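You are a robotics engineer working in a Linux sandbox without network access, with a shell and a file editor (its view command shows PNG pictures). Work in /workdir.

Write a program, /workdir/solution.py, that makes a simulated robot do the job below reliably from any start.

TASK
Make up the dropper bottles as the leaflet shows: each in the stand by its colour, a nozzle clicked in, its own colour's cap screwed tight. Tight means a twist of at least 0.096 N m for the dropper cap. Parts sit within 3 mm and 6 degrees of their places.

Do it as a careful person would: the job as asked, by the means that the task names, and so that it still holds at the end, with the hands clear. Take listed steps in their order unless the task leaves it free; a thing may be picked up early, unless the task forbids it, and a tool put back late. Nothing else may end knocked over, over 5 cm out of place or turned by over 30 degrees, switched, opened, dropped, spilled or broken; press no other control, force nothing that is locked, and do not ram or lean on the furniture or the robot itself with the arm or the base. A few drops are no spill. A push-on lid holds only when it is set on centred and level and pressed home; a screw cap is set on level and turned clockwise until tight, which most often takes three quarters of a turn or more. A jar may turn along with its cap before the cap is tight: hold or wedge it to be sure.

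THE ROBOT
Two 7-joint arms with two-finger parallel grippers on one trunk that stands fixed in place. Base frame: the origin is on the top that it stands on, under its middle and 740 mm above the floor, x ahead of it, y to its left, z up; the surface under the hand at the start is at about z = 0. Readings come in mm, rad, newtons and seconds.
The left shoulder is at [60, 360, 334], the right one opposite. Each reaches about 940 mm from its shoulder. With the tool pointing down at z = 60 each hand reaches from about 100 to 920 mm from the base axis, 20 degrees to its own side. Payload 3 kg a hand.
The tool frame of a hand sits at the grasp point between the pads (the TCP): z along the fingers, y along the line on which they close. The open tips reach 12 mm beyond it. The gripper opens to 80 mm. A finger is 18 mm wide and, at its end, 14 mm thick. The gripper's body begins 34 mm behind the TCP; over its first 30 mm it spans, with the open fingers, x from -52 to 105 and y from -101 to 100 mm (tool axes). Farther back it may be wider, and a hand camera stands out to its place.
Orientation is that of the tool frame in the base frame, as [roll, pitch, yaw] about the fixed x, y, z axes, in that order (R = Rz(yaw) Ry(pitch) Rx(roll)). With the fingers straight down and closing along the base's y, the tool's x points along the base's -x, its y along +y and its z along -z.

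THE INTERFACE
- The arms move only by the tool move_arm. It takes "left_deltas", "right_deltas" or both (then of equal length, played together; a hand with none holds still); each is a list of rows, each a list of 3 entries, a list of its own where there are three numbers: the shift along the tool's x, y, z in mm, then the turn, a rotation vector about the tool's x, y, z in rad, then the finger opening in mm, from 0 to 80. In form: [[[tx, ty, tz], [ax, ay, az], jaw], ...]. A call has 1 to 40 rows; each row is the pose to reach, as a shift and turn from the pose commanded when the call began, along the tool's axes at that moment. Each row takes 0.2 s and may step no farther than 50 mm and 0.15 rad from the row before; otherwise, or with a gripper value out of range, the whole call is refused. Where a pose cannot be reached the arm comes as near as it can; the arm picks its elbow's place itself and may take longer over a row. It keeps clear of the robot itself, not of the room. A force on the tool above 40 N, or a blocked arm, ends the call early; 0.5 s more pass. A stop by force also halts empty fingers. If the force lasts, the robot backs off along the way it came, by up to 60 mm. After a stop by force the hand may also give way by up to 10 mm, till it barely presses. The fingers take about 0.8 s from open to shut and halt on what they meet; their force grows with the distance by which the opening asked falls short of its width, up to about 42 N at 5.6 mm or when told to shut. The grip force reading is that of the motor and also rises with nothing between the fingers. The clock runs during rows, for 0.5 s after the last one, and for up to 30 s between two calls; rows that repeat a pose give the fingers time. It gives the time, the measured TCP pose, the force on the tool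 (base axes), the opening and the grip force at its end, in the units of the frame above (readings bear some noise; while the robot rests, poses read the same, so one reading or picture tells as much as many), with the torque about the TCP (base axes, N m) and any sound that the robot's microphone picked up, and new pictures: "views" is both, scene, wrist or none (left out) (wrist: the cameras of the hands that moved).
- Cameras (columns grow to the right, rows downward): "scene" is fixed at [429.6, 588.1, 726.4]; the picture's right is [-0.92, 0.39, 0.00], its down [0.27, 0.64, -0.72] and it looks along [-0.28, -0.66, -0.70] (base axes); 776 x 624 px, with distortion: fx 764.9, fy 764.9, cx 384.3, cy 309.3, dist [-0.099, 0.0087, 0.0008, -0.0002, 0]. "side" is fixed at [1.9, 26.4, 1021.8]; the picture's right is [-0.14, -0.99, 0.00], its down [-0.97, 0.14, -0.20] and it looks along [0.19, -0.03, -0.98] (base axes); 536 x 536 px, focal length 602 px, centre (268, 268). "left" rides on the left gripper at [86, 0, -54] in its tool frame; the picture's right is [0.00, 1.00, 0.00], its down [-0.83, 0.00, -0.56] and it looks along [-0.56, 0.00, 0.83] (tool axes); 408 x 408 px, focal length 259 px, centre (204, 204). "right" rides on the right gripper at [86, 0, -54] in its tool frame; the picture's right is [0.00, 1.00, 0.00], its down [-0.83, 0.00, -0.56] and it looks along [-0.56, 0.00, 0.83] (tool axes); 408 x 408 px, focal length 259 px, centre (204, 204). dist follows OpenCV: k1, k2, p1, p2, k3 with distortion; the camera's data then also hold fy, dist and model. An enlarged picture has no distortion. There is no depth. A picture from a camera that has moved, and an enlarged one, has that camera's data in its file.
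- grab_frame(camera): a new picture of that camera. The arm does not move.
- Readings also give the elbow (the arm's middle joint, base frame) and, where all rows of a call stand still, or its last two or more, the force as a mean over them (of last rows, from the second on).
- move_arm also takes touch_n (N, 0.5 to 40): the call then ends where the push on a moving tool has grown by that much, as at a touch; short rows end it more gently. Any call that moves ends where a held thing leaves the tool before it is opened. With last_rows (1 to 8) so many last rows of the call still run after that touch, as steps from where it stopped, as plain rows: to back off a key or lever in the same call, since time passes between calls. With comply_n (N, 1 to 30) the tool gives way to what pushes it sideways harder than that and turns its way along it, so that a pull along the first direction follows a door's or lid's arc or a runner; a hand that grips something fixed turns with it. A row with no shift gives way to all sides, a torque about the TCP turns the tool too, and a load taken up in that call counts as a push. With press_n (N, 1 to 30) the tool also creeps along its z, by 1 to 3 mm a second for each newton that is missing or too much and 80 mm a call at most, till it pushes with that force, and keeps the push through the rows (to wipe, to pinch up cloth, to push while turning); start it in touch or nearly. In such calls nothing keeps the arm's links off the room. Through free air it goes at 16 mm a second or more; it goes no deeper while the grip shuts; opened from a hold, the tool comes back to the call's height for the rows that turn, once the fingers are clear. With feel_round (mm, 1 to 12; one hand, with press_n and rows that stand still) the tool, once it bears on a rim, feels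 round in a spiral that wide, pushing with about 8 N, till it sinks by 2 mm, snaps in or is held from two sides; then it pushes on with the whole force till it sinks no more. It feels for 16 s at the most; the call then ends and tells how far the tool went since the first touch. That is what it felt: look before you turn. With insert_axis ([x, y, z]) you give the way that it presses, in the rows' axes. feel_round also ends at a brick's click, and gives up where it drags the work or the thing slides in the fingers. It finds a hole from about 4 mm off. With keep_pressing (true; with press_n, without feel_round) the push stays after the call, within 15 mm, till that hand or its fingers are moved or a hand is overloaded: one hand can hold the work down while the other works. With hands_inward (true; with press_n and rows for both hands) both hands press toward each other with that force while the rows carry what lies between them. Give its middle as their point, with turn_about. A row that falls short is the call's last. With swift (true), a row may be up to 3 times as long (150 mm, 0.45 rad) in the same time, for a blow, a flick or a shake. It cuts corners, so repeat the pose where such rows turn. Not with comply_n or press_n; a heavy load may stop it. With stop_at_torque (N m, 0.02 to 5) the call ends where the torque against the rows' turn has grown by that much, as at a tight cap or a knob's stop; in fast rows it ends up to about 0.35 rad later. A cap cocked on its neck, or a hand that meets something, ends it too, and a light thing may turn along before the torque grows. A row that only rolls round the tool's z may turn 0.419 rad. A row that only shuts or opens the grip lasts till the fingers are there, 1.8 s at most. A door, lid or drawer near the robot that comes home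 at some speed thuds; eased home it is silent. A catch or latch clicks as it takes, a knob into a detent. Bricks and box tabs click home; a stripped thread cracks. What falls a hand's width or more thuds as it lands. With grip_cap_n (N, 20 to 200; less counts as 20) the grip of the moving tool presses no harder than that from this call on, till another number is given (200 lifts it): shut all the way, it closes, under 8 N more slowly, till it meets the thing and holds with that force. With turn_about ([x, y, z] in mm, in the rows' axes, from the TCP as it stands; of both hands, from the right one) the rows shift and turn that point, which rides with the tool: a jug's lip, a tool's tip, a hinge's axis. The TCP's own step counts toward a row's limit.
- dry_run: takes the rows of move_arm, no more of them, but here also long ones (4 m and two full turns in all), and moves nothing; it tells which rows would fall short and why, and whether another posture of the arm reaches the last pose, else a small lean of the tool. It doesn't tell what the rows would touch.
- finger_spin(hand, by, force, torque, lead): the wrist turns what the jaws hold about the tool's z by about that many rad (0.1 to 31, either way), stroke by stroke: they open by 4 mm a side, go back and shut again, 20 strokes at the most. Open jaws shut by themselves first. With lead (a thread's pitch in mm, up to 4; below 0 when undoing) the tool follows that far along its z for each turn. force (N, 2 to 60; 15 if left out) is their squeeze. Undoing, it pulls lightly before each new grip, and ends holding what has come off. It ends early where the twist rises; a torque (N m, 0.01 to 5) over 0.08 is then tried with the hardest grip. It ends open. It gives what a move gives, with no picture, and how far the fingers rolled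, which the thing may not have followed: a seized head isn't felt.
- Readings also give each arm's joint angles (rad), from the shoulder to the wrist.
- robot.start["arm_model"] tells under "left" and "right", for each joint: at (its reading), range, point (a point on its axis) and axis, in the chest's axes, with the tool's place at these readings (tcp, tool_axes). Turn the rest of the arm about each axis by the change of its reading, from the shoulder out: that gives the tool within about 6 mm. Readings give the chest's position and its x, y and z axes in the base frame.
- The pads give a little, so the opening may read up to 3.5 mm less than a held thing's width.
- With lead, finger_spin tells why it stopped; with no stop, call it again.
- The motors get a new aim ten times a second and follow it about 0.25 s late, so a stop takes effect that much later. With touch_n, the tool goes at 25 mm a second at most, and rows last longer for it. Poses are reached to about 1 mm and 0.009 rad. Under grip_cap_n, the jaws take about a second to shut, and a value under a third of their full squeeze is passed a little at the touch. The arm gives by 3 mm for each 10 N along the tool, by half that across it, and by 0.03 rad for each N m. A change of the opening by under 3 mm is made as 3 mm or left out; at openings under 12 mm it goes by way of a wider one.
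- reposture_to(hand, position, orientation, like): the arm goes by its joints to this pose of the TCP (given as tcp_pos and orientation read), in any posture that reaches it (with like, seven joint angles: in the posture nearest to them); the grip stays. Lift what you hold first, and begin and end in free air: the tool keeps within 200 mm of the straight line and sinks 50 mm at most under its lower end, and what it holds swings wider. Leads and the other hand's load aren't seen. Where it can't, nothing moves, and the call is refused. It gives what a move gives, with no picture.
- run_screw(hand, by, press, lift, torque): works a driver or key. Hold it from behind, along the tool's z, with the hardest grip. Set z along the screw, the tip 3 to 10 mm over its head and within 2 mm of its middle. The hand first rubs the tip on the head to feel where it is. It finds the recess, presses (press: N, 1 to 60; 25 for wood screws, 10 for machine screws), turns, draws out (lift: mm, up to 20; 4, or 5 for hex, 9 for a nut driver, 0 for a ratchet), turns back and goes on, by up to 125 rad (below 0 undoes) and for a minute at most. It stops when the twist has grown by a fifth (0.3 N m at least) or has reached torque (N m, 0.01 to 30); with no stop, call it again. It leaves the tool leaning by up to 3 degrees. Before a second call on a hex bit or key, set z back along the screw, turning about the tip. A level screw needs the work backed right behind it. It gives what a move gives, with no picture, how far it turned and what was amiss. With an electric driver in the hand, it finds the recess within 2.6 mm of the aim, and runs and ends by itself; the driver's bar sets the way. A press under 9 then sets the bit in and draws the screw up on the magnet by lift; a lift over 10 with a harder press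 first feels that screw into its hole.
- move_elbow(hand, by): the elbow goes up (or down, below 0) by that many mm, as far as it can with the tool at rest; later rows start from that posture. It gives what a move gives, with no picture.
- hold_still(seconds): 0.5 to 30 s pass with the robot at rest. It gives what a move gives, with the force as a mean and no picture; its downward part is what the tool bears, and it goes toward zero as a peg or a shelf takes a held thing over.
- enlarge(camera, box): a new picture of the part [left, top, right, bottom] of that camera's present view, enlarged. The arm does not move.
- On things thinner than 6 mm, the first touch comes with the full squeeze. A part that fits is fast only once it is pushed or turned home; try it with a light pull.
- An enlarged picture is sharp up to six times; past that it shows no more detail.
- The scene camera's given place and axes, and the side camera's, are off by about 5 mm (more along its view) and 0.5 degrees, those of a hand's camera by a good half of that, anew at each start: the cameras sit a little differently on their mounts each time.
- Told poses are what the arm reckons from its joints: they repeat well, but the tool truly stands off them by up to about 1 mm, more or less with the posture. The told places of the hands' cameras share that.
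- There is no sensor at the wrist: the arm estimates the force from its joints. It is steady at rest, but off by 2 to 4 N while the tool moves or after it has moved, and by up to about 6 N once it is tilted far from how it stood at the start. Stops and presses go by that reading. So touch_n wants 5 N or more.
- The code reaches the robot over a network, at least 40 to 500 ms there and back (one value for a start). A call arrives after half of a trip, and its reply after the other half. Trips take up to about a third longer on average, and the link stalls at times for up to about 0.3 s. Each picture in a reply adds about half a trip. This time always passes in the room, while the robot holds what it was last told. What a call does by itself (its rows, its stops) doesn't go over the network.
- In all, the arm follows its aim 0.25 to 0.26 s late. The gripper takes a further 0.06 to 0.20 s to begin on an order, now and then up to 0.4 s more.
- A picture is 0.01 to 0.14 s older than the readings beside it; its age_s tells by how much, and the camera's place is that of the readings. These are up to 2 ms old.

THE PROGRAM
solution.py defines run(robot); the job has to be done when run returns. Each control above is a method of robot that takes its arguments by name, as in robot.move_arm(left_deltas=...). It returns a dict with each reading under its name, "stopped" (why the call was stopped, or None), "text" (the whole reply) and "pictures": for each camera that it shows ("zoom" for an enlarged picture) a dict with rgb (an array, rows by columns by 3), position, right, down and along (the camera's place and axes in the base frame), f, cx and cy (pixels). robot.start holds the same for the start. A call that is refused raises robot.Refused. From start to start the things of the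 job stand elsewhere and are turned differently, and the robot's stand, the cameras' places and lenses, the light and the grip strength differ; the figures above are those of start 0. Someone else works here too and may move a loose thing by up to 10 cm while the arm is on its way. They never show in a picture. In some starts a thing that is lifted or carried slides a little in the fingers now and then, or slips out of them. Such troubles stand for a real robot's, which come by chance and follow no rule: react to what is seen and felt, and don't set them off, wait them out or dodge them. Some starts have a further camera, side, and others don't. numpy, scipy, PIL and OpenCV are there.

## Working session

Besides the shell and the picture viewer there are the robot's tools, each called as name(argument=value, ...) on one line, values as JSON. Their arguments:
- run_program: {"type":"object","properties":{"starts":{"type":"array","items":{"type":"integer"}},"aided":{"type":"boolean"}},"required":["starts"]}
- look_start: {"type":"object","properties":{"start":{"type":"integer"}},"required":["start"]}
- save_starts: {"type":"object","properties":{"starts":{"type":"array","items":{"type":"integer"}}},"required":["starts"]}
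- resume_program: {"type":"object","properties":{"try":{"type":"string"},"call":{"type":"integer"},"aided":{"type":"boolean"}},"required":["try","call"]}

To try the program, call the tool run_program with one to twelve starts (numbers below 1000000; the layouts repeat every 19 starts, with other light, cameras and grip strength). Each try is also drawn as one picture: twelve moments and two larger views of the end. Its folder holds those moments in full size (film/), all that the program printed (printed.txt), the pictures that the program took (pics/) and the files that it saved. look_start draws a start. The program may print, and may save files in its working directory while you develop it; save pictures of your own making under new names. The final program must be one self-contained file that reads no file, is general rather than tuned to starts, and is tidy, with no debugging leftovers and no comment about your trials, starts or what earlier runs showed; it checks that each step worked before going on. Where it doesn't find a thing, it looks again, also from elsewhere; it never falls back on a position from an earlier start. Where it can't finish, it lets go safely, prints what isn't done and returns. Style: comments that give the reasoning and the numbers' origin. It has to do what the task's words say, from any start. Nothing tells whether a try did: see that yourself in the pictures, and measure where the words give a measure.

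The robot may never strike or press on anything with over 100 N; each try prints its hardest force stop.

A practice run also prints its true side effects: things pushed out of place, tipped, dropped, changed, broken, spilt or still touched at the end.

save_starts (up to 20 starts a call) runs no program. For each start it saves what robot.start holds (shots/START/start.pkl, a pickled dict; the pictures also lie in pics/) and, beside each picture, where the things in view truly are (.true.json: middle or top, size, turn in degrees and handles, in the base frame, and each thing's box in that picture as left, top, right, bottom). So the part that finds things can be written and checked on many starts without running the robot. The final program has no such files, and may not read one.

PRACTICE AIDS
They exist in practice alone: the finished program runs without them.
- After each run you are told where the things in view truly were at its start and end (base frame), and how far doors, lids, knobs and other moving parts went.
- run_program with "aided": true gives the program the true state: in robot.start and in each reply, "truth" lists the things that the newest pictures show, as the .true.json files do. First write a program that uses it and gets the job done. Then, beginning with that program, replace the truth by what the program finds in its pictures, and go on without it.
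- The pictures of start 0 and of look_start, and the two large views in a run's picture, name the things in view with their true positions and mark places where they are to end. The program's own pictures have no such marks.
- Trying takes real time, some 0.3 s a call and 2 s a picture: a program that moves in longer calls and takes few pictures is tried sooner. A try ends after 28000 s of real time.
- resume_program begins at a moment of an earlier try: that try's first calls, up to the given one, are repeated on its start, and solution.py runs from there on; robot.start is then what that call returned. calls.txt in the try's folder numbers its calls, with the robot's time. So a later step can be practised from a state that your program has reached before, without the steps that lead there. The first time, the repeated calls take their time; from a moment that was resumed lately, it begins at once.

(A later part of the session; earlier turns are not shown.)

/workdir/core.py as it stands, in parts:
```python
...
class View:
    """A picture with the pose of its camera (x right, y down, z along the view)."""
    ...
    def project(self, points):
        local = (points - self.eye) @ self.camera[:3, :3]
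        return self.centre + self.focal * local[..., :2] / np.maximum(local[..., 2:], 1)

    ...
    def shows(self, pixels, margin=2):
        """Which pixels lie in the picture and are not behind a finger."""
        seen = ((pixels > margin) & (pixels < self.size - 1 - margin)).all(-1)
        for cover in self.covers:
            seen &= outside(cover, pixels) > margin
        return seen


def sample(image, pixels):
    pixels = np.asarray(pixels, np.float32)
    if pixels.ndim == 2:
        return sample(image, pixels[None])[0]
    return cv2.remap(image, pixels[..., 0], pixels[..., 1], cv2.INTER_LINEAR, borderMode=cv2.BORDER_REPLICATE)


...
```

View /workdir/v/layouts.png

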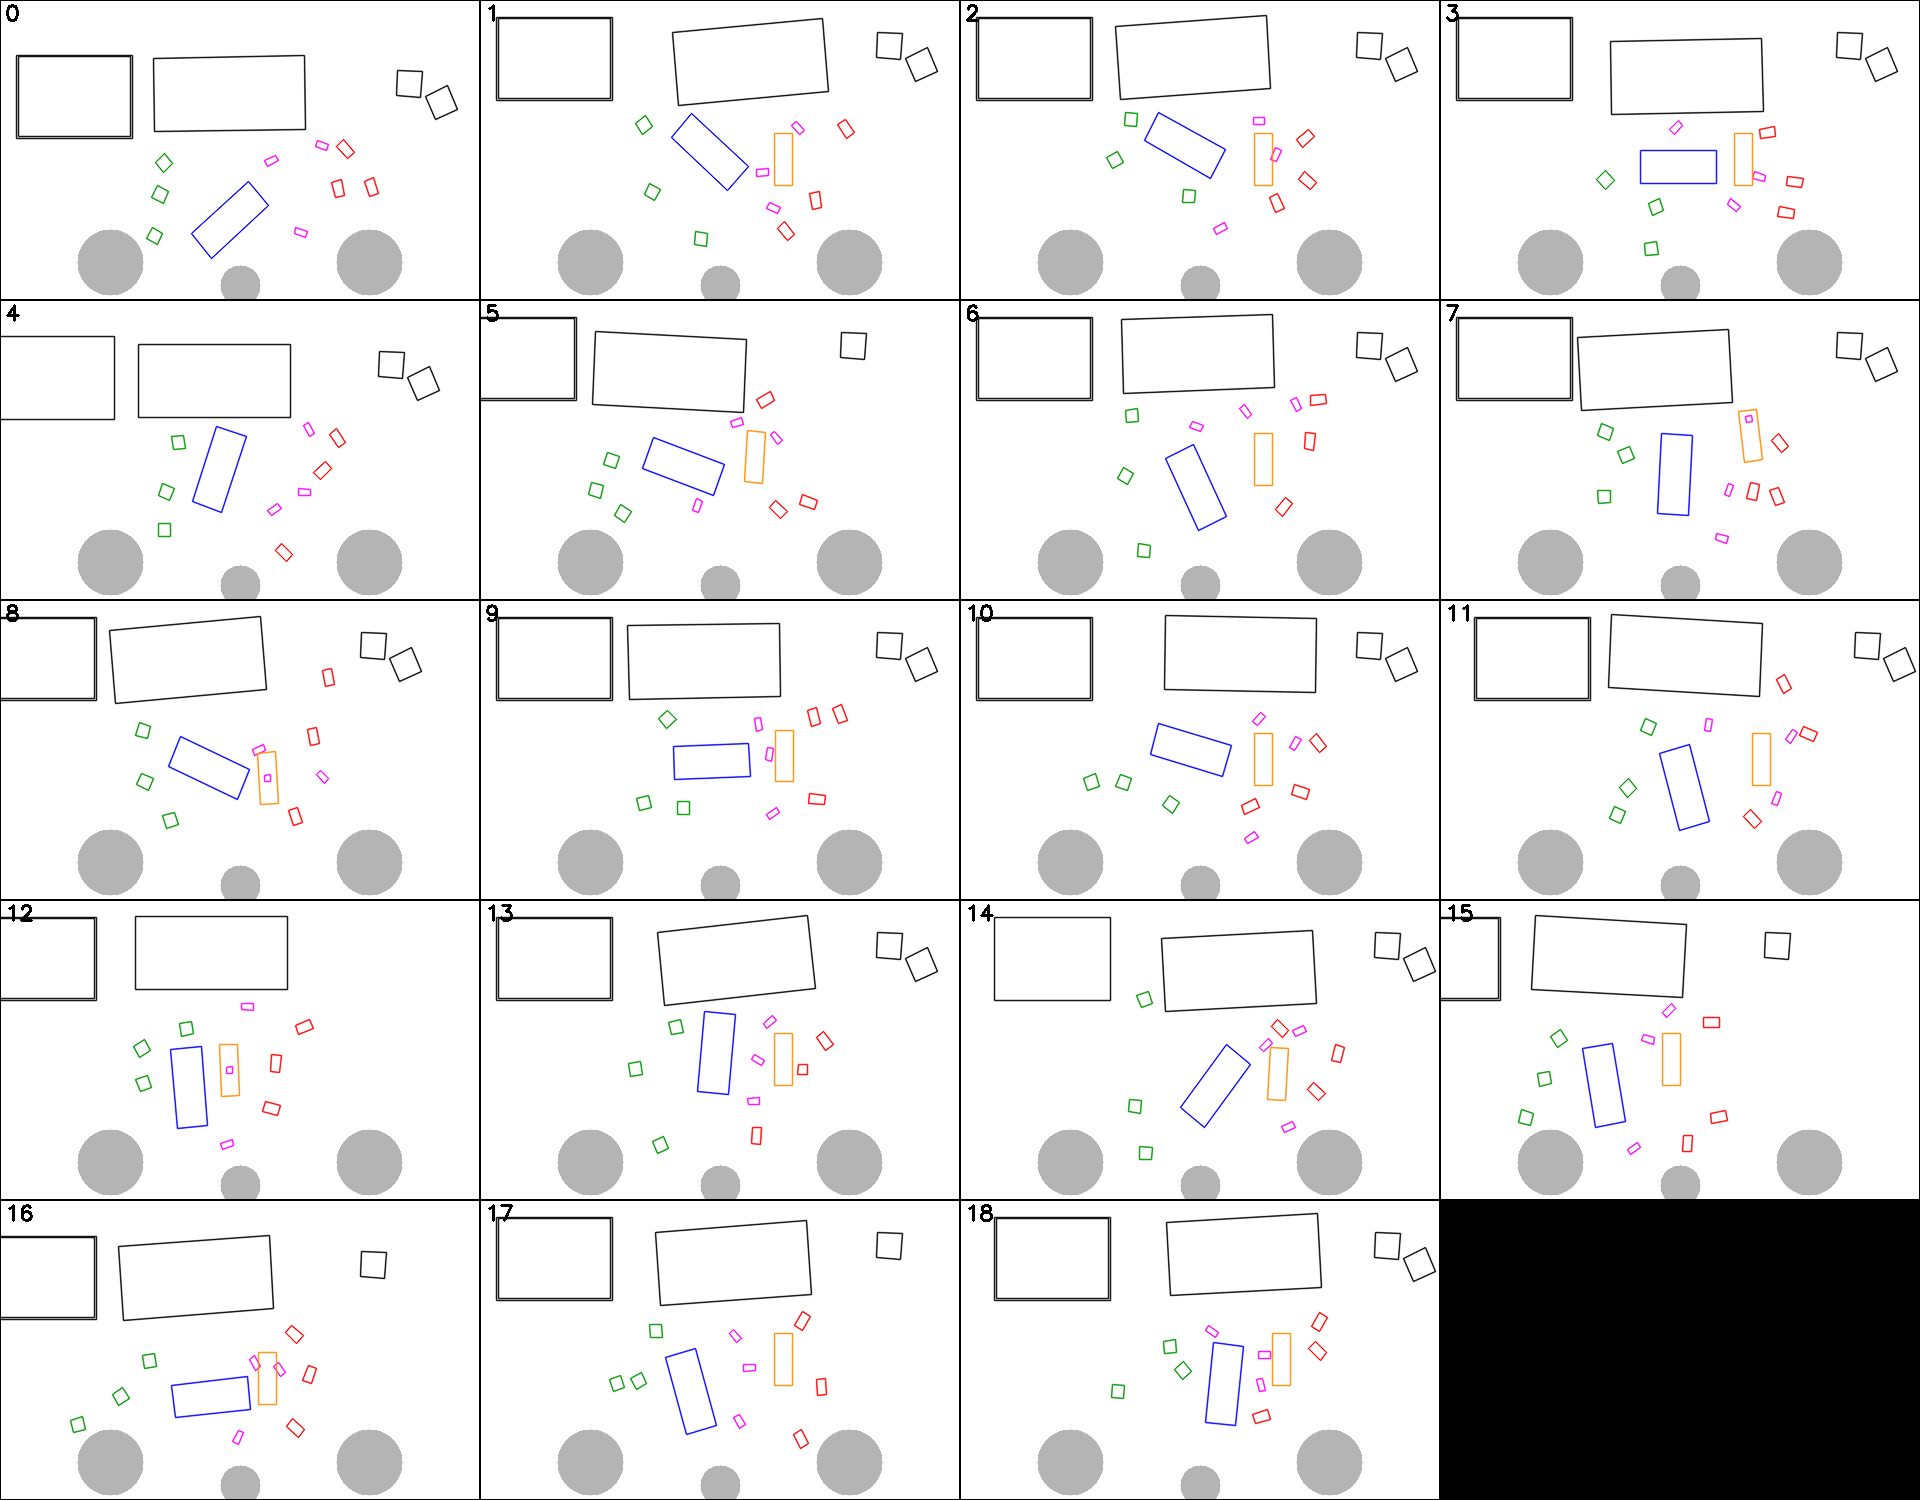

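run_program(starts=[0,1,2,3,4,5,6,7,8,9,10,11])

```text
start 0: the program ran to its end; ended at 40 s after 68 calls; force stops 0; side effects: none; picture: runs/016_start0/film.png
truly, at the start (base frame, mm): bottle stand middle [172.0, 28.0, 13.0], turned 131.0 degrees; paint bottle middle [129.0, 237.0, 39.0], turned 61.0 degrees; paint bottle middle [321.0, 211.0, 39.0], turned 42.0 degrees; paint bottle middle [238.0, 222.0, 39.0], turned -115.0 degrees; dropper nozzle middle [138.0, -169.0, 6.0], turned 164.0 degrees; dropper cap middle [357.0, -293.0, 13.0], turned -48.0 degrees; dropper nozzle middle [327.0, -87.0, 6.0], turned 26.0 degrees; dropper cap middle [257.0, -365.0, 13.0], turned 110.0 degrees; dropper nozzle middle [367.0, -227.0, 6.0], turned -22.0 degrees; dropper cap middle [253.0, -273.0, 13.0], turned 103.0 degrees; dropper leaflet middle [503.0, 30.0, 133.0], turned -89.0 degrees; paint pot middle [530.0, -470.0, 44.0], turned -93.0 degrees; paint pot middle [480.0, -560.0, 44.0], turned -66.0 degrees; box lid middle [495.0, 460.0, 147.0], turned -90.0 degrees; storage box middle [495.0, 460.0, 76.0], turned -90.0 degrees
truly, at the end (base frame, mm): bottle stand middle [172.0, 28.0, 13.0], turned 131.0 degrees; paint bottle middle [129.0, 237.0, 39.0], turned 61.0 degrees; paint bottle middle [321.0, 211.0, 39.0], turned 42.0 degrees; paint bottle middle [238.0, 222.0, 39.0], turned -115.0 degrees; dropper nozzle middle [138.0, -169.0, 6.0], turned 164.0 degrees; dropper cap middle [357.0, -293.0, 13.0], turned -48.0 degrees; dropper nozzle middle [327.0, -87.0, 6.0], turned 26.0 degrees; dropper cap middle [257.0, -365.0, 13.0], turned 110.0 degrees; dropper nozzle middle [367.0, -227.0, 6.0], turned -22.0 degrees; dropper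 cap middle [253.0, -273.0, 13.0], turned 103.0 degrees; box lid middle [495.0, 460.0, 147.0], turned -90.0 degrees; storage box middle [495.0, 460.0, 76.0], turned -90.0 degrees; paint pot middle [530.0, -470.0, 44.0], turned -93.0 degrees; paint pot middle [480.0, -560.0, 44.0], turned -66.0 degrees; nozzle holder middle [213.0, -195.0, 8.0], turned -86.0 degrees

start 1: the program ran to its end; ended at 34 s after 68 calls; force stops 0; side effects: none; picture: runs/016_start1/film.png
truly, at the start (base frame, mm): bottle stand middle [350.0, 29.0, 13.0], turned 48.0 degrees; paint bottle middle [245.0, 188.0, 39.0], turned -118.0 degrees; paint bottle middle [421.0, 212.0, 39.0], turned 36.0 degrees; paint bottle middle [121.0, 53.0, 39.0], turned 84.0 degrees; dropper nozzle middle [203.0, -149.0, 6.0], turned -25.0 degrees; dropper cap middle [411.0, -350.0, 13.0], turned -57.0 degrees; dropper nozzle middle [296.0, -118.0, 6.0], turned -177.0 degrees; dropper cap middle [141.0, -183.0, 13.0], turned 129.0 degrees; dropper nozzle middle [413.0, -217.0, 6.0], turned 133.0 degrees; dropper cap middle [222.0, -266.0, 13.0], turned -81.0 degrees; dropper leaflet middle [587.0, -85.0, 133.0], turned -85.0 degrees; box lid middle [595.0, 460.0, 147.0], turned -90.0 degrees; paint pot middle [630.0, -470.0, 44.0], turned -93.0 degrees; nozzle holder middle [330.0, -175.0, 8.0], turned -90.0 degrees; paint pot middle [580.0, -560.0, 44.0], turned -66.0 degrees; storage box middle [595.0, 460.0, 76.0], turned -90.0 degrees
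truly, at the end (base frame, mm): bottle stand middle [350.0, 29.0, 13.0], turned 48.0 degrees; paint bottle middle [245.0, 188.0, 39.0], turned -118.0 degrees; paint bottle middle [421.0, 212.0, 39.0], turned 36.0 degrees; paint bottle middle [121.0, 53.0, 39.0], turned 84.0 degrees; dropper nozzle middle [203.0, -149.0, 6.0], turned -25.0 degrees; dropper cap middle [411.0, -350.0, 13.0], turned -57.0 degrees; dropper nozzle middle [296.0, -118.0, 6.0], turned -177.0 degrees; dropper cap middle [141.0, -183.0, 13.0], turned 129.0 degrees; dropper nozzle middle [413.0, -217.0, 6.0], turned 133.0 degrees; dropper cap middle [222.0, -266.0, 13.0], turned -81.0 degrees; box lid middle [595.0, 460.0, 147.0], turned -90.0 degrees; storage box middle [595.0, 460.0, 76.0], turned -90.0 degrees; nozzle holder middle [330.0, -175.0, 8.0], turned -90.0 degrees

start 2: the program ran to its end; ended at 50 s after 68 calls; force stops 0; side effects: none; picture: runs/016_start2/film.png
truly, at the start (base frame, mm): bottle stand middle [368.0, 42.0, 13.0], turned -118.0 degrees; paint bottle middle [329.0, 236.0, 39.0], turned -64.0 degrees; paint bottle middle [436.0, 192.0, 39.0], turned 87.0 degrees; paint bottle middle [234.0, 31.0, 39.0], turned 86.0 degrees; dropper nozzle middle [148.0, -57.0, 6.0], turned -152.0 degrees; dropper cap middle [386.0, -292.0, 13.0], turned 40.0 degrees; dropper nozzle middle [343.0, -211.0, 6.0], turned -112.0 degrees; dropper cap middle [274.0, -299.0, 13.0], turned 141.0 degrees; dropper nozzle middle [431.0, -164.0, 6.0], turned -180.0 degrees; dropper cap middle [215.0, -213.0, 13.0], turned -67.0 degrees; dropper leaflet middle [599.0, 19.0, 133.0], turned -86.0 degrees; box lid middle [595.0, 460.0, 147.0], turned -90.0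 degrees; paint pot middle [630.0, -470.0, 44.0], turned -93.0 degrees; storage box middle [595.0, 460.0, 76.0], turned -90.0 degrees; paint pot middle [580.0, -560.0, 44.0], turned -66.0 degrees; nozzle holder middle [330.0, -175.0, 8.0], turned -90.0 degrees
truly, at the end (base frame, mm): bottle stand middle [368.0, 42.0, 13.0], turned -118.0 degrees; paint bottle middle [329.0, 236.0, 39.0], turned -64.0 degrees; paint bottle middle [436.0, 192.0, 39.0], turned 87.0 degrees; paint bottle middle [234.0, 31.0, 39.0], turned 86.0 degrees; dropper nozzle middle [148.0, -57.0, 6.0], turned -152.0 degrees; dropper cap middle [386.0, -292.0, 13.0], turned 40.0 degrees; dropper nozzle middle [343.0, -211.0, 6.0], turned -112.0 degrees; dropper cap middle [274.0, -299.0, 13.0], turned 141.0 degrees; dropper nozzle middle [431.0, -164.0, 6.0], turned -180.0 degrees; dropper cap middle [215.0, -213.0, 13.0], turned -67.0 degrees; box lid middle [595.0, 460.0, 147.0], turned -90.0 degrees; storage box middle [595.0, 460.0, 76.0], turned -90.0 degrees; nozzle holder middle [330.0, -175.0, 8.0], turned -90.0 degrees

start 3: the program ran to its end; ended at 71 s after 68 calls; force stops 0; side effects: none; picture: runs/016_start3/film.png
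truly, at the start (base frame, mm): bottle stand middle [311.0, 5.0, 13.0], turned -90.0 degrees; paint bottle middle [96.0, 80.0, 39.0], turned -172.0 degrees; paint bottle middle [276.0, 207.0, 39.0], turned 44.0 degrees; paint bottle middle [205.0, 67.0, 39.0], turned 20.0 degrees; dropper nozzle middle [210.0, -149.0, 6.0], turned 144.0 degrees; dropper cap middle [401.0, -243.0, 13.0], turned 9.0 degrees; dropper nozzle middle [285.0, -220.0, 6.0], turned 165.0 degrees; dropper cap middle [190.0, -295.0, 13.0], turned -9.0 degrees; dropper nozzle middle [414.0, 11.0, 6.0], turned 45.0 degrees; dropper cap middle [271.0, -319.0, 13.0], turned 173.0 degrees; dropper leaflet middle [549.0, -19.0, 133.0], turned -89.0 degrees; paint pot middle [630.0, -470.0, 44.0], turned -93.0 degrees; box lid middle [595.0, 460.0, 147.0], turned -90.0 degrees; paint pot middle [580.0, -560.0, 44.0], turned -66.0 degrees; nozzle holder middle [330.0, -175.0, 8.0], turned -90.0 degrees; storage box middle [595.0, 460.0, 76.0], turned -90.0 degrees
truly, at the end (base frame, mm): bottle stand middle [311.0, 5.0, 13.0], turned -90.0 degrees; paint bottle middle [96.0, 80.0, 39.0], turned -172.0 degrees; paint bottle middle [276.0, 207.0, 39.0], turned 44.0 degrees; paint bottle middle [205.0, 67.0, 39.0], turned 20.0 degrees; dropper nozzle middle [210.0, -149.0, 6.0], turned 144.0 degrees; dropper cap middle [401.0, -243.0, 13.0], turned 9.0 degrees; dropper nozzle middle [285.0, -220.0, 6.0], turned 165.0 degrees; dropper cap middle [190.0, -295.0, 13.0], turned -9.0 degrees; dropper nozzle middle [414.0, 11.0, 6.0], turned 45.0 degrees; dropper cap middle [271.0, -319.0, 13.0], turned 173.0 degrees; box lid middle [595.0, 460.0, 147.0], turned -90.0 degrees; storage box middle [595.0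, 460.0, 76.0], turned -90.0 degrees; nozzle holder middle [330.0, -175.0, 8.0], turned -90.0 degrees

start 4: the program ran to its end; ended at 50 s after 68 calls; force stops 0; side effects: none; picture: runs/016_start4/film.png
truly, at the start (base frame, mm): bottle stand middle [305.0, 58.0, 13.0], turned -19.0 degrees; paint bottle middle [145.0, 209.0, 39.0], turned -179.0 degrees; paint bottle middle [375.0, 171.0, 39.0], turned 7.0 degrees; paint bottle middle [245.0, 205.0, 39.0], turned -113.0 degrees; dropper nozzle middle [199.0, -96.0, 13.0], turned -147.0 degrees; dropper cap middle [386.0, -271.0, 13.0], turned -54.0 degrees; dropper nozzle middle [244.0, -180.0, 6.0], turned -2.0 degrees; dropper cap middle [85.0, -122.0, 13.0], turned 138.0 degrees; dropper nozzle middle [410.0, -192.0, 6.0], turned -61.0 degrees; dropper cap middle [301.0, -230.0, 13.0], turned -138.0 degrees; dropper leaflet middle [536.0, 71.0, 133.0], turned -90.0 degrees; paint pot middle [580.0, -420.0, 44.0], turned -93.0 degrees; paint pot middle [530.0, -510.0, 44.0], turned -66.0 degrees; box lid middle [545.0, 510.0, 147.0], turned -90.0 degrees
truly, at the end (base frame, mm): bottle stand middle [305.0, 58.0, 13.0], turned -19.0 degrees; paint bottle middle [145.0, 209.0, 39.0], turned -179.0 degrees; paint bottle middle [375.0, 171.0, 39.0], turned 7.0 degrees; paint bottle middle [245.0, 205.0, 39.0], turned -113.0 degrees; dropper nozzle middle [199.0, -96.0, 13.0], turned -147.0 degrees; dropper cap middle [386.0, -271.0, 13.0], turned -54.0 degrees; dropper nozzle middle [244.0, -180.0, 6.0], turned -2.0 degrees; dropper cap middle [85.0, -122.0, 13.0], turned 138.0 degrees; dropper nozzle middle [410.0, -192.0, 6.0], turned -61.0 degrees; dropper cap middle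 [301.0, -230.0, 13.0], turned -138.0 degrees; box lid middle [545.0, 510.0, 147.0], turned -90.0 degrees; storage box middle [545.0, 510.0, 76.0], turned -90.0 degrees; paint pot middle [530.0, -510.0, 44.0], turned -66.0 degrees; paint pot middle [580.0, -420.0, 44.0], turned -93.0 degrees

start 5: the program ran to its end; ended at 33 s after 68 calls; force stops 0; side effects: none; picture: runs/016_start5/film.png
truly, at the start (base frame, mm): bottle stand middle [312.0, 102.0, 13.0], turned -110.0 degrees; paint bottle middle [188.0, 270.0, 39.0], turned 148.0 degrees; paint bottle middle [249.0, 344.0, 39.0], turned -15.0 degrees; paint bottle middle [328.0, 301.0, 39.0], turned 72.0 degrees; dropper nozzle middle [208.0, 63.0, 6.0], turned 69.0 degrees; dropper cap middle [487.0, -127.0, 13.0], turned -151.0 degrees; dropper nozzle middle [387.0, -156.0, 6.0], turned 128.0 degrees; dropper cap middle [218.0, -246.0, 13.0], turned -20.0 degrees; dropper nozzle middle [427.0, -47.0, 6.0], turned 16.0 degrees; dropper cap middle [198.0, -162.0, 13.0], turned -42.0 degrees; box lid middle [595.0, 560.0, 147.0], turned -90.0 degrees; dropper leaflet middle [561.0, 140.0, 133.0], turned -93.0 degrees; storage box middle [595.0, 560.0, 76.0], turned -90.0 degrees; paint pot middle [630.0, -370.0, 44.0], turned -93.0 degrees; nozzle holder middle [337.0, -98.0, 8.0], turned -94.0 degrees
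truly, at the end (base frame, mm): bottle stand middle [312.0, 102.0, 13.0], turned -110.0 degrees; paint bottle middle [188.0, 270.0, 39.0], turned 148.0 degrees; paint bottle middle [249.0, 344.0, 39.0], turned -15.0 degrees; paint bottle middle [328.0, 301.0, 39.0], turned 72.0 degrees; dropper nozzle middle [208.0, 63.0, 6.0], turned 69.0 degrees; dropper cap middle [487.0, -127.0, 13.0], turned -151.0 degrees; dropper nozzle middle [387.0, -156.0, 6.0], turned 128.0 degrees; dropper cap middle [218.0, -246.0, 13.0], turned -20.0 degrees; dropper nozzle middle [427.0, -47.0, 6.0], turned 16.0 degrees; dropper cap middle [198.0, -162.0, 13.0], turned -42.0 degrees; box lid middle [595.0, 560.0, 147.0], turned -90.0 degrees; paint pot middle [580.0, -460.0, 44.0], turned -66.0 degrees; dropper leaflet middle [561.0, 140.0, 133.0], turned -93.0 degrees

start 6: the program ran to its end; ended at 55 s after 68 calls; force stops 0; side effects: none; picture: runs/016_start6/film.png
truly, at the start (base frame, mm): bottle stand middle [257.0, 11.0, 13.0], turned -154.0 degrees; paint bottle middle [90.0, 156.0, 39.0], turned -97.0 degrees; paint bottle middle [446.0, 189.0, 39.0], turned -82.0 degrees; paint bottle middle [287.0, 207.0, 39.0], turned 149.0 degrees; dropper nozzle middle [417.0, 10.0, 6.0], turned 158.0 degrees; dropper cap middle [488.0, -328.0, 13.0], turned 4.0 degrees; dropper nozzle middle [456.0, -127.0, 6.0], turned -50.0 degrees; dropper cap middle [206.0, -234.0, 13.0], turned 48.0 degrees; dropper nozzle middle [476.0, -268.0, 6.0], turned -62.0 degrees; dropper cap middle [378.0, -305.0, 13.0], turned -96.0 degrees; dropper leaflet middle [609.0, 6.0, 133.0], turned -88.0 degrees; paint pot middle [630.0, -470.0, 44.0], turned -93.0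 degrees; box lid middle [595.0, 460.0, 147.0], turned -90.0 degrees; storage box middle [595.0, 460.0, 76.0], turned -90.0 degrees; paint pot middle [580.0, -560.0, 44.0], turned -66.0 degrees; nozzle holder middle [330.0, -175.0, 8.0], turned -90.0 degrees
truly, at the end (base frame, mm): bottle stand middle [257.0, 11.0, 13.0], turned -154.0 degrees; paint bottle middle [90.0, 156.0, 39.0], turned -97.0 degrees; paint bottle middle [446.0, 189.0, 39.0], turned -82.0 degrees; paint bottle middle [287.0, 207.0, 39.0], turned 149.0 degrees; dropper nozzle middle [417.0, 10.0, 6.0], turned 158.0 degrees; dropper cap middle [488.0, -328.0, 13.0], turned 4.0 degrees; dropper nozzle middle [456.0, -127.0, 6.0], turned -50.0 degrees; dropper cap middle [206.0, -234.0, 13.0], turned 48.0 degrees; dropper nozzle middle [476.0, -268.0, 6.0], turned -62.0 degrees; dropper cap middle [378.0, -305.0, 13.0], turned -96.0 degrees; box lid middle [595.0, 460.0, 147.0], turned -90.0 degrees; storage box middle [595.0, 460.0, 76.0], turned -90.0 degrees; nozzle holder middle [330.0, -175.0, 8.0], turned -90.0 degrees

start 7: the program ran to its end; ended at 43 s after 68 calls; force stops 0; side effects: none; picture: runs/016_start7/film.png
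truly, at the start (base frame, mm): bottle stand middle [291.0, 14.0, 13.0], turned 177.0 degrees; paint bottle middle [403.0, 207.0, 39.0], turned -21.0 degrees; paint bottle middle [341.0, 150.0, 39.0], turned -157.0 degrees; paint bottle middle [232.0, 210.0, 39.0], turned -87.0 degrees; dropper nozzle middle [123.0, -116.0, 6.0], turned 164.0 degrees; dropper cap middle [373.0, -278.0, 13.0], turned 129.0 degrees; dropper nozzle middle [250.0, -136.0, 6.0], turned -109.0 degrees; dropper cap middle [233.0, -269.0, 13.0], turned -67.0 degrees; dropper nozzle middle [437.0, -191.0, 26.0], turned -83.0 degrees; dropper cap middle [247.0, -203.0, 13.0], turned 78.0 degrees; paint pot middle [630.0, -470.0, 44.0], turned -93.0 degrees; dropper leaflet middle [566.0, 70.0, 133.0], turned -87.0 degrees; paint pot middle [580.0, -560.0, 44.0], turned -66.0 degrees; nozzle holder middle [393.0, -196.0, 8.0], turned -83.0 degrees; box lid middle [595.0, 460.0, 147.0], turned -90.0 degrees; storage box middle [595.0, 460.0, 76.0], turned -90.0 degrees
truly, at the end (base frame, mm): bottle stand middle [291.0, 14.0, 13.0], turned 177.0 degrees; paint bottle middle [403.0, 207.0, 39.0], turned -21.0 degrees; paint bottle middle [341.0, 150.0, 39.0], turned -157.0 degrees; paint bottle middle [232.0, 210.0, 39.0], turned -87.0 degrees; dropper nozzle middle [123.0, -116.0, 6.0], turned 164.0 degrees; dropper cap middle [373.0, -278.0, 13.0], turned 129.0 degrees; dropper nozzle middle [250.0, -136.0, 6.0], turned -109.0 degrees; dropper cap middle [233.0, -269.0, 13.0], turned -67.0 degrees; dropper nozzle middle [437.0, -191.0, 26.0], turned -83.0 degrees; dropper cap middle [247.0, -203.0, 13.0], turned 78.0 degrees; box lid middle [595.0, 460.0, 147.0], turned -90.0 degrees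; storage box middle [595.0, 460.0, 76.0], turned -90.0 degrees; nozzle holder middle [393.0, -196.0, 8.0], turned -83.0 degrees

start 8: the program ran to its end; ended at 44 s after 68 calls; force stops 0; side effects: none; picture: runs/016_start8/film.png
truly, at the start (base frame, mm): bottle stand middle [308.0, 86.0, 13.0], turned -114.0 degrees; paint bottle middle [171.0, 193.0, 39.0], turned -74.0 degrees; paint bottle middle [406.0, 269.0, 39.0], turned 73.0 degrees; paint bottle middle [272.0, 264.0, 39.0], turned -114.0 degrees; dropper nozzle middle [285.0, -229.0, 6.0], turned -44.0 degrees; dropper cap middle [547.0, -246.0, 13.0], turned 102.0 degrees; dropper nozzle middle [281.0, -77.0, 26.0], turned -86.0 degrees; dropper cap middle [180.0, -154.0, 13.0], turned -73.0 degrees; dropper nozzle middle [355.0, -53.0, 6.0], turned 23.0 degrees; dropper cap middle [391.0, -204.0, 13.0], turned -80.0 degrees; dropper leaflet middle [592.0, 145.0, 133.0], turned -85.0 degrees; paint pot middle [630.0, -370.0, 44.0], turned -93.0 degrees; paint pot middle [580.0, -460.0, 44.0], turned -66.0 degrees; box lid middle [595.0, 560.0, 147.0], turned -90.0 degrees; nozzle holder middle [281.0, -77.0, 8.0], turned -86.0 degrees; storage box middle [595.0, 560.0, 76.0], turned -90.0 degrees
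truly, at the end (base frame, mm): bottle stand middle [308.0, 86.0, 13.0], turned -114.0 degrees; paint bottle middle [171.0, 193.0, 39.0], turned -74.0 degrees; paint bottle middle [406.0, 269.0, 39.0], turned 73.0 degrees; paint bottle middle [272.0, 264.0, 39.0], turned -114.0 degrees; dropper nozzle middle [285.0, -229.0, 6.0], turned -44.0 degrees; dropper cap middle [547.0, -246.0, 13.0], turned 102.0 degrees; dropper nozzle middle [281.0, -77.0, 26.0], turned -86.0 degrees; dropper cap middle [180.0, -154.0, 13.0], turned -73.0 degrees; dropper nozzle middle [355.0, -53.0, 6.0], turned 23.0 degrees; dropper cap middle [391.0, -204.0, 13.0], turned -80.0 degrees; box lid middle [595.0, 560.0, 147.0], turned -90.0 degrees; paint pot middle [580.0, -460.0, 44.0], turned -66.0 degrees; dropper leaflet middle [592.0, 145.0, 133.0], turned -85.0 degrees

start 9: the program ran to its end; ended at 38 s after 68 calls; force stops 0; side effects: none; picture: runs/016_start9/film.png
truly, at the start (base frame, mm): bottle stand middle [325.0, 23.0, 13.0], turned -88.0 degrees; paint bottle middle [216.0, 211.0, 39.0], turned 15.0 degrees; paint bottle middle [436.0, 146.0, 39.0], turned -48.0 degrees; paint bottle middle [202.0, 101.0, 39.0], turned 1.0 degrees; dropper nozzle middle [188.0, -147.0, 6.0], turned -147.0 degrees; dropper cap middle [442.0, -261.0, 13.0], turned 107.0 degrees; dropper nozzle middle [344.0, -138.0, 6.0], turned 80.0 degrees; dropper cap middle [226.0, -269.0, 13.0], turned 174.0 degrees; dropper nozzle middle [423.0, -107.0, 6.0], turned -78.0 degrees; dropper cap middle [449.0, -333.0, 13.0], turned 112.0 degrees; box lid middle [595.0, 460.0, 147.0], turned -90.0 degrees; paint pot middle [630.0, -470.0, 44.0], turned -93.0 degrees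; storage box middle [595.0, 460.0, 76.0], turned -90.0 degrees; dropper leaflet middle [589.0, 44.0, 133.0], turned -89.0 degrees; paint pot middle [580.0, -560.0, 44.0], turned -66.0 degrees; nozzle holder middle [340.0, -180.0, 8.0], turned -90.0 degrees
truly, at the end (base frame, mm): bottle stand middle [325.0, 23.0, 13.0], turned -88.0 degrees; paint bottle middle [216.0, 211.0, 39.0], turned 15.0 degrees; paint bottle middle [436.0, 146.0, 39.0], turned -48.0 degrees; paint bottle middle [202.0, 101.0, 39.0], turned 1.0 degrees; dropper nozzle middle [188.0, -147.0, 6.0], turned -147.0 degrees; dropper cap middle [442.0, -261.0, 13.0], turned 107.0 degrees; dropper nozzle middle [344.0, -138.0, 6.0], turned 80.0 degrees; dropper cap middle [226.0, -269.0, 13.0], turned 174.0 degrees; dropper nozzle middle [423.0, -107.0, 6.0], turned -78.0 degrees; dropper cap middle [449.0, -333.0, 13.0], turned 112.0 degrees; box lid middle [595.0, 460.0, 147.0], turned -90.0 degrees; storage box middle [595.0, 460.0, 76.0], turned -90.0 degrees; nozzle holder middle [340.0, -180.0, 8.0], turned -90.0 degrees

start 10: the program ran to its end; ended at 38 s after 68 calls; force stops 0; side effects: none; picture: runs/016_start10/film.png
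truly, at the start (base frame, mm): bottle stand middle [356.0, 26.0, 13.0], turned -106.0 degrees; paint bottle middle [271.0, 301.0, 39.0], turned 19.0 degrees; paint bottle middle [270.0, 212.0, 39.0], turned -111.0 degrees; paint bottle middle [213.0, 81.0, 39.0], turned 143.0 degrees; dropper nozzle middle [124.0, -143.0, 6.0], turned -149.0 degrees; dropper cap middle [245.0, -280.0, 13.0], turned -18.0 degrees; dropper nozzle middle [372.0, -265.0, 6.0], turned -121.0 degrees; dropper cap middle [373.0, -328.0, 13.0], turned -51.0 degrees; dropper nozzle middle [437.0, -164.0, 6.0], turned 49.0 degrees; dropper cap middle [206.0, -139.0, 13.0], turned -156.0 degrees; dropper leaflet middle [608.0, -112.0, 133.0], turned -91.0 degrees; nozzle holder middle [330.0, -175.0, 8.0], turned -90.0 degrees; paint pot middle [630.0, -470.0, 44.0], turned -93.0 degrees; paint pot middle [580.0, -560.0, 44.0], turned -66.0 degrees; box lid middle [595.0, 460.0, 147.0], turned -90.0 degrees; storage box middle [595.0, 460.0, 76.0], turned -90.0 degrees
truly, at the end (base frame, mm): bottle stand middle [356.0, 26.0, 13.0], turned -106.0 degrees; paint bottle middle [271.0, 301.0, 39.0], turned 19.0 degrees; paint bottle middle [270.0, 212.0, 39.0], turned -111.0 degrees; paint bottle middle [213.0, 81.0, 39.0], turned 143.0 degrees; dropper nozzle middle [124.0, -143.0, 6.0], turned -149.0 degrees; dropper cap middle [245.0, -280.0, 13.0], turned -18.0 degrees; dropper nozzle middle [372.0, -265.0, 6.0], turned -121.0 degrees; dropper cap middle [373.0, -328.0, 13.0], turned -51.0 degrees; dropper nozzle middle [437.0, -164.0, 6.0], turned 49.0 degrees; dropper cap middle [206.0, -139.0, 13.0], turned -156.0 degrees; box lid middle [595.0, 460.0, 147.0], turned -90.0 degrees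; storage box middle [595.0, 460.0, 76.0], turned -90.0 degrees; nozzle holder middle [330.0, -175.0, 8.0], turned -90.0 degrees

start 11: the program ran to its end; ended at 51 s after 68 calls; force stops 0; side effects: none; picture: runs/016_start11/film.png
truly, at the start (base frame, mm): bottle stand middle [257.0, -13.0, 13.0], turned 15.0 degrees; paint bottle middle [185.0, 174.0, 39.0], turned 67.0 degrees; paint bottle middle [416.0, 88.0, 39.0], turned 156.0 degrees; paint bottle middle [255.0, 145.0, 39.0], turned -48.0 degrees; dropper nozzle middle [228.0, -269.0, 6.0], turned 69.0 degrees; dropper cap middle [528.0, -289.0, 13.0], turned 120.0 degrees; dropper nozzle middle [392.0, -309.0, 6.0], turned -124.0 degrees; dropper cap middle [174.0, -201.0, 13.0], turned -47.0 degrees; dropper nozzle middle [421.0, -79.0, 6.0], turned 81.0 degrees; dropper cap middle [398.0, -357.0, 13.0], turned -22.0 degrees; dropper leaflet middle [604.0, -15.0, 133.0], turned -93.0 degrees; paint pot middle [630.0, -520.0, 44.0], turned -93.0 degrees; paint pot middle [580.0, -610.0, 44.0], turned -66.0 degrees; nozzle holder middle [330.0, -225.0, 8.0], turned -90.0 degrees; box lid middle [595.0, 410.0, 147.0], turned -90.0 degrees; storage box middle [595.0, 410.0, 76.0], turned -90.0 degrees
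truly, at the end (base frame, mm): bottle stand middle [257.0, -13.0, 13.0], turned 15.0 degrees; paint bottle middle [185.0, 174.0, 39.0], turned 67.0 degrees; paint bottle middle [416.0, 88.0, 39.0], turned 156.0 degrees; paint bottle middle [255.0, 145.0, 39.0], turned -48.0 degrees; dropper nozzle middle [228.0, -269.0, 6.0], turned 69.0 degrees; dropper cap middle [528.0, -289.0, 13.0], turned 120.0 degrees; dropper nozzle middle [392.0, -309.0, 6.0], turned -124.0 degrees; dropper cap middle [174.0, -201.0, 13.0], turned -47.0 degrees; dropper nozzle middle [421.0, -79.0, 6.0], turned 81.0 degrees; dropper cap middle [398.0, -357.0, 13.0], turned -22.0 degrees; box lid middle [595.0, 410.0, 147.0], turned -90.0 degrees; storage box middle [595.0, 410.0, 76.0], turned -90.0 degrees; nozzle holder middle [330.0, -225.0, 8.0], turned -90.0 degrees
```

```bash
cd /workdir && cat > sv.py <<'E'
import pickle,glob,numpy as np,cv2
from core import *
def load(s):
    f=sorted(glob.glob(f'/workdir/runs/*_start{s}/survey.pkl'))[-1]
    return [View(p,c,cov) for _,p,c,cov in pickle.load(open(f,'rb'))]
E
python - <<'E'
from sv import *
ims=[]
for s in (3,8):
    vs=load(s); ims.append(np.hstack([cv2.resize(v.rgb[...,::-1],(490,490),interpolation=cv2.INTER_AREA) for v in vs]))
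    g=np.stack(np.meshgrid(np.arange(780,-40,-2.),np.arange(490,-490,-2.),indexing='ij'),-1); g=np.dstack([g,g[...,:1]*0])
    ims.append(np.hstack([sample(v.rgb[...,::-1].copy(),v.project(g)) for v in vs]))
cv2.imwrite('v/a.jpg',np.vstack(ims))
E
```

```text
(no output)
```

View /workdir/v/a.jpg

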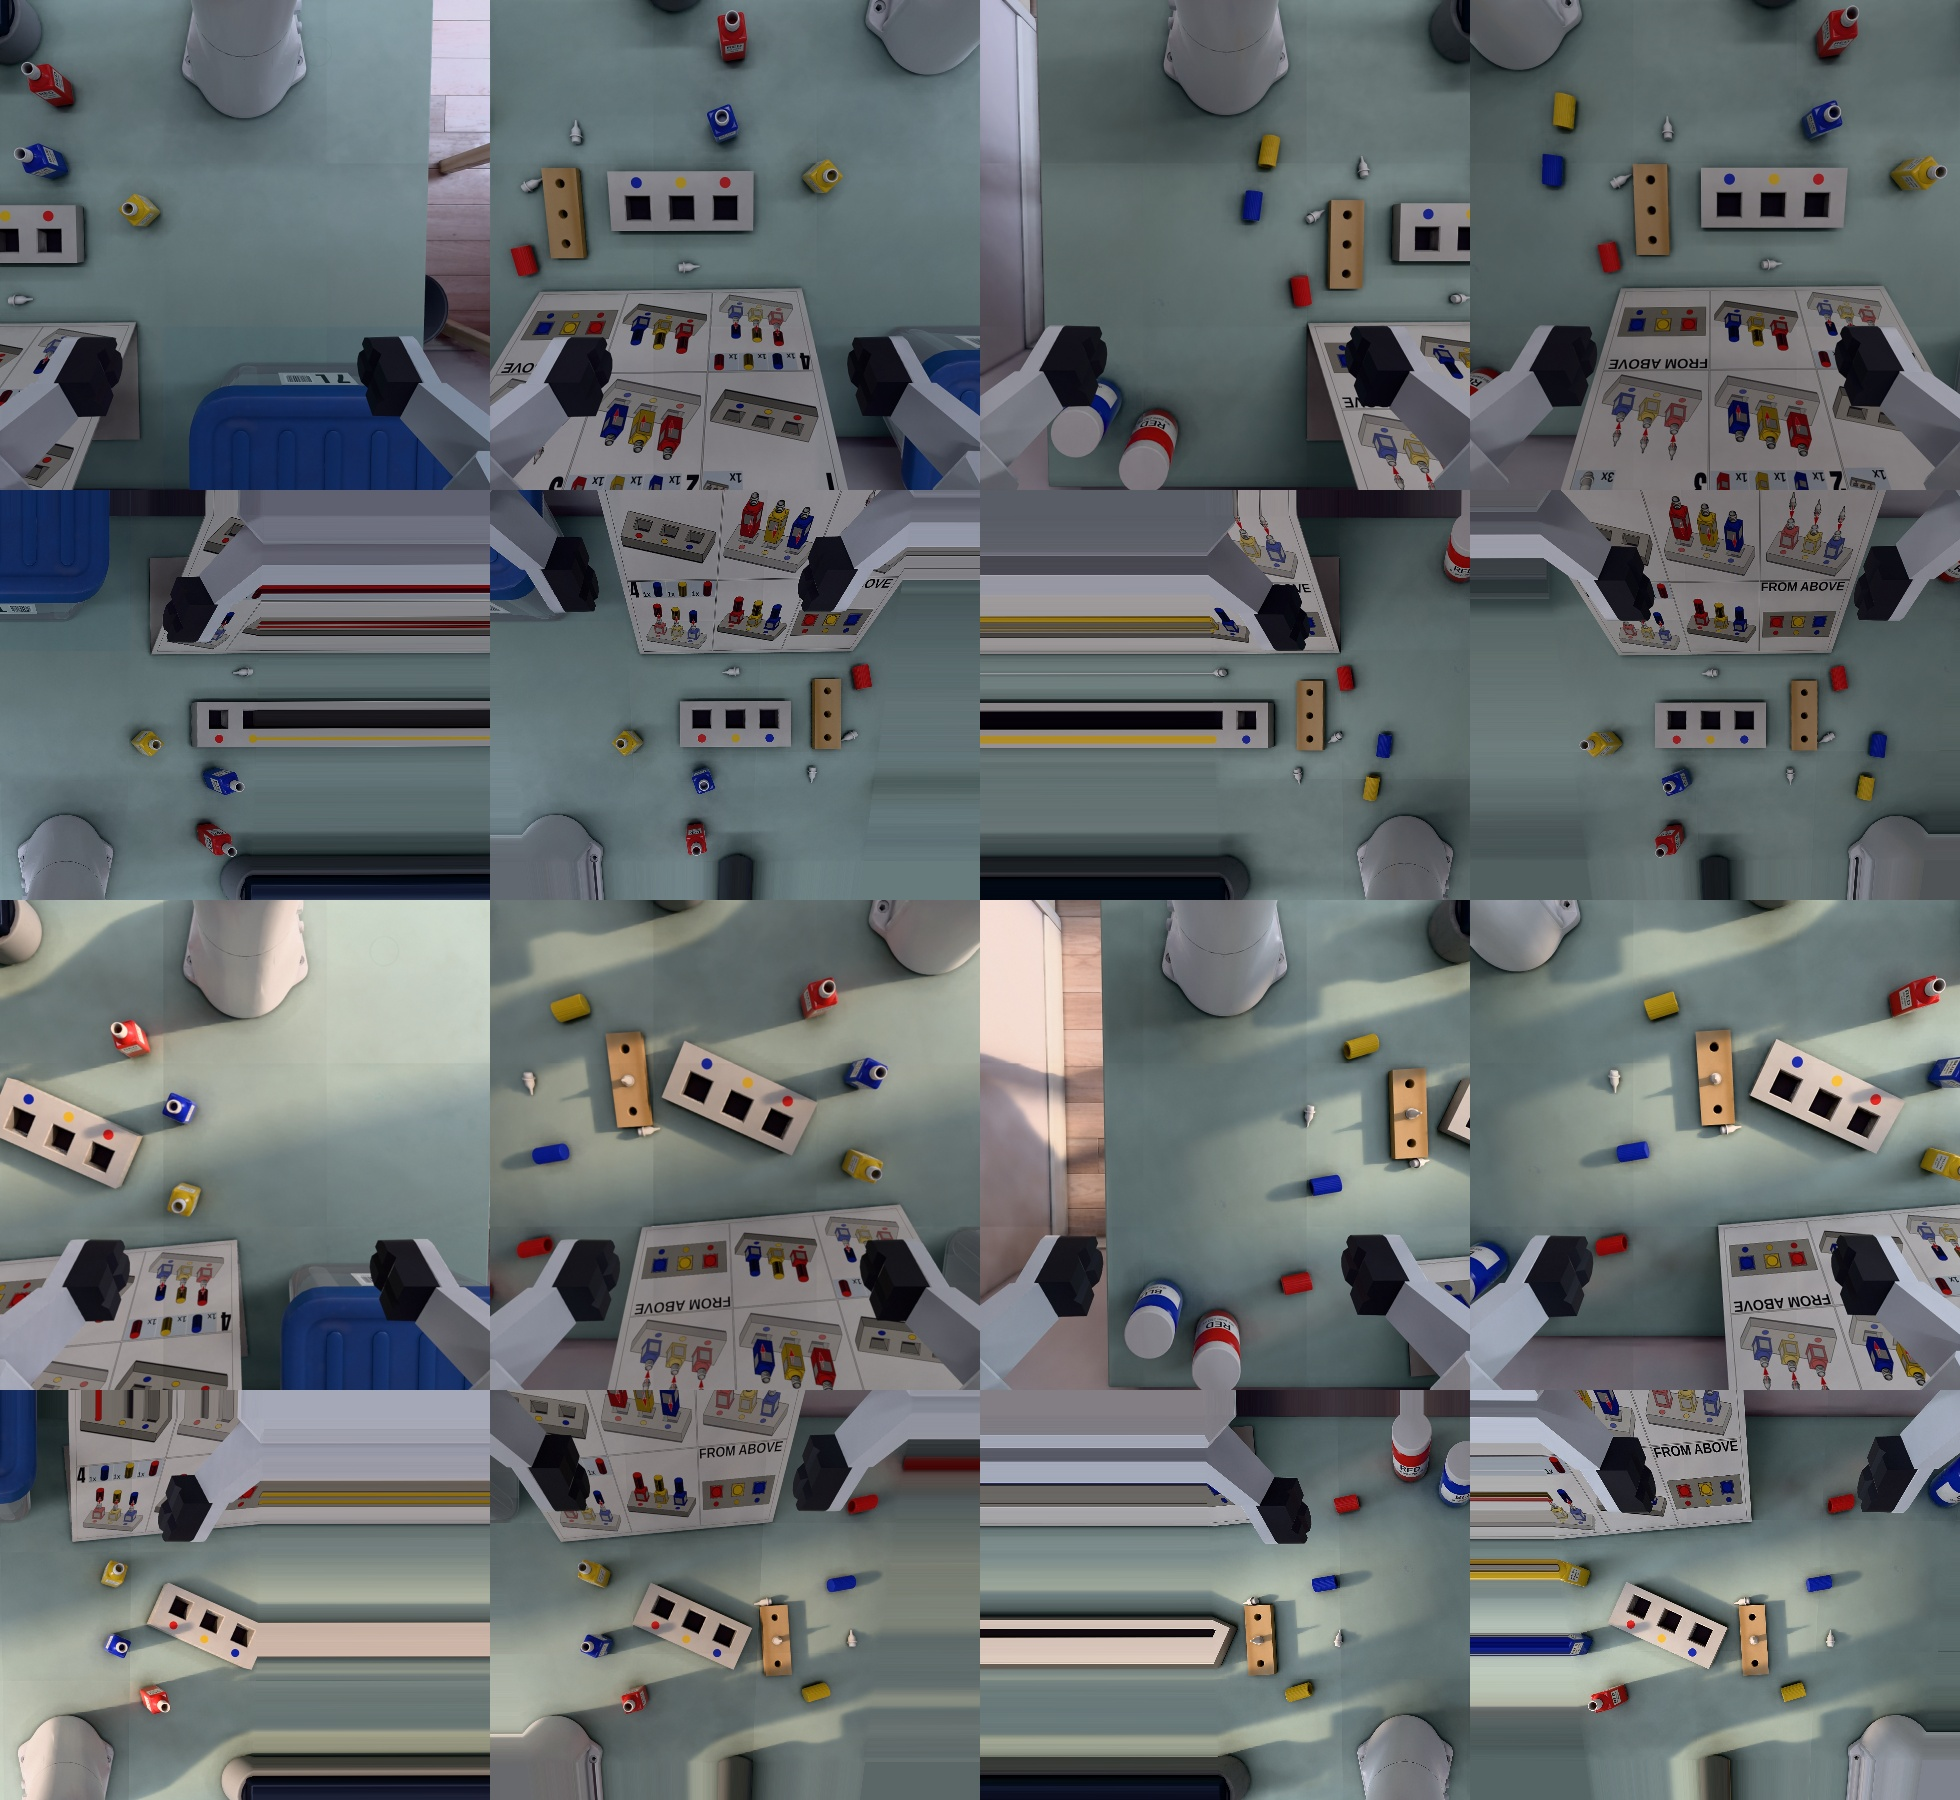

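```bash
cd /workdir && python - <<'E'
from sv import *
ims=[]
g=np.stack(np.meshgrid(np.arange(720,-0,-2.5),np.arange(600,-600,-2.5),indexing='ij'),-1); g=np.dstack([g,g[...,:1]*0])
for s in range(12):
    vs=load(s); maps=[]
    for v in vs:
        px=v.project(g); seen=v.shows(px,3); mid=seen&(g[...,0]>100)&(g[...,0]<400)&(np.abs(g[...,1])<450)
        tab=[np.median(sample(c,px)[mid]) for c in (v.light,v.green,v.warm)]
        if v is vs[1]: print(s,np.round(tab,3))
        gr=sample(cv2.GaussianBlur(v.green,(0,0),2),px)-tab[1]; wa=sample(cv2.GaussianBlur(v.warm,(0,0),2),px)-tab[2]
        m=np.dstack([np.clip(-gr/.12,0,1),np.clip(gr/.12,0,1),np.clip(np.abs(wa)/.8,0,1)]); m[~seen]=1; maps.append(m)
    ims.append((np.min(maps,0)*255).astype(np.uint8))
cv2.imwrite('v/a.jpg',np.vstack([np.hstack(ims[k:k+4]) for k in (0,4,8)]))
E
```

```text
0 [ 4.907  0.082 -0.088]
1 [4.786 0.063 0.034]
2 [ 4.76   0.078 -0.071]
3 [ 4.769  0.063 -0.178]
4 [4.888 0.077 0.   ]
5 [ 4.821  0.072 -0.109]
6 [ 5.039  0.054 -0.066]
7 [ 4.809  0.055 -0.102]
8 [4.84  0.056 0.028]
9 [ 4.859  0.083 -0.209]
10 [4.933 0.062 0.01 ]
11 [4.532 0.075 0.008]
```

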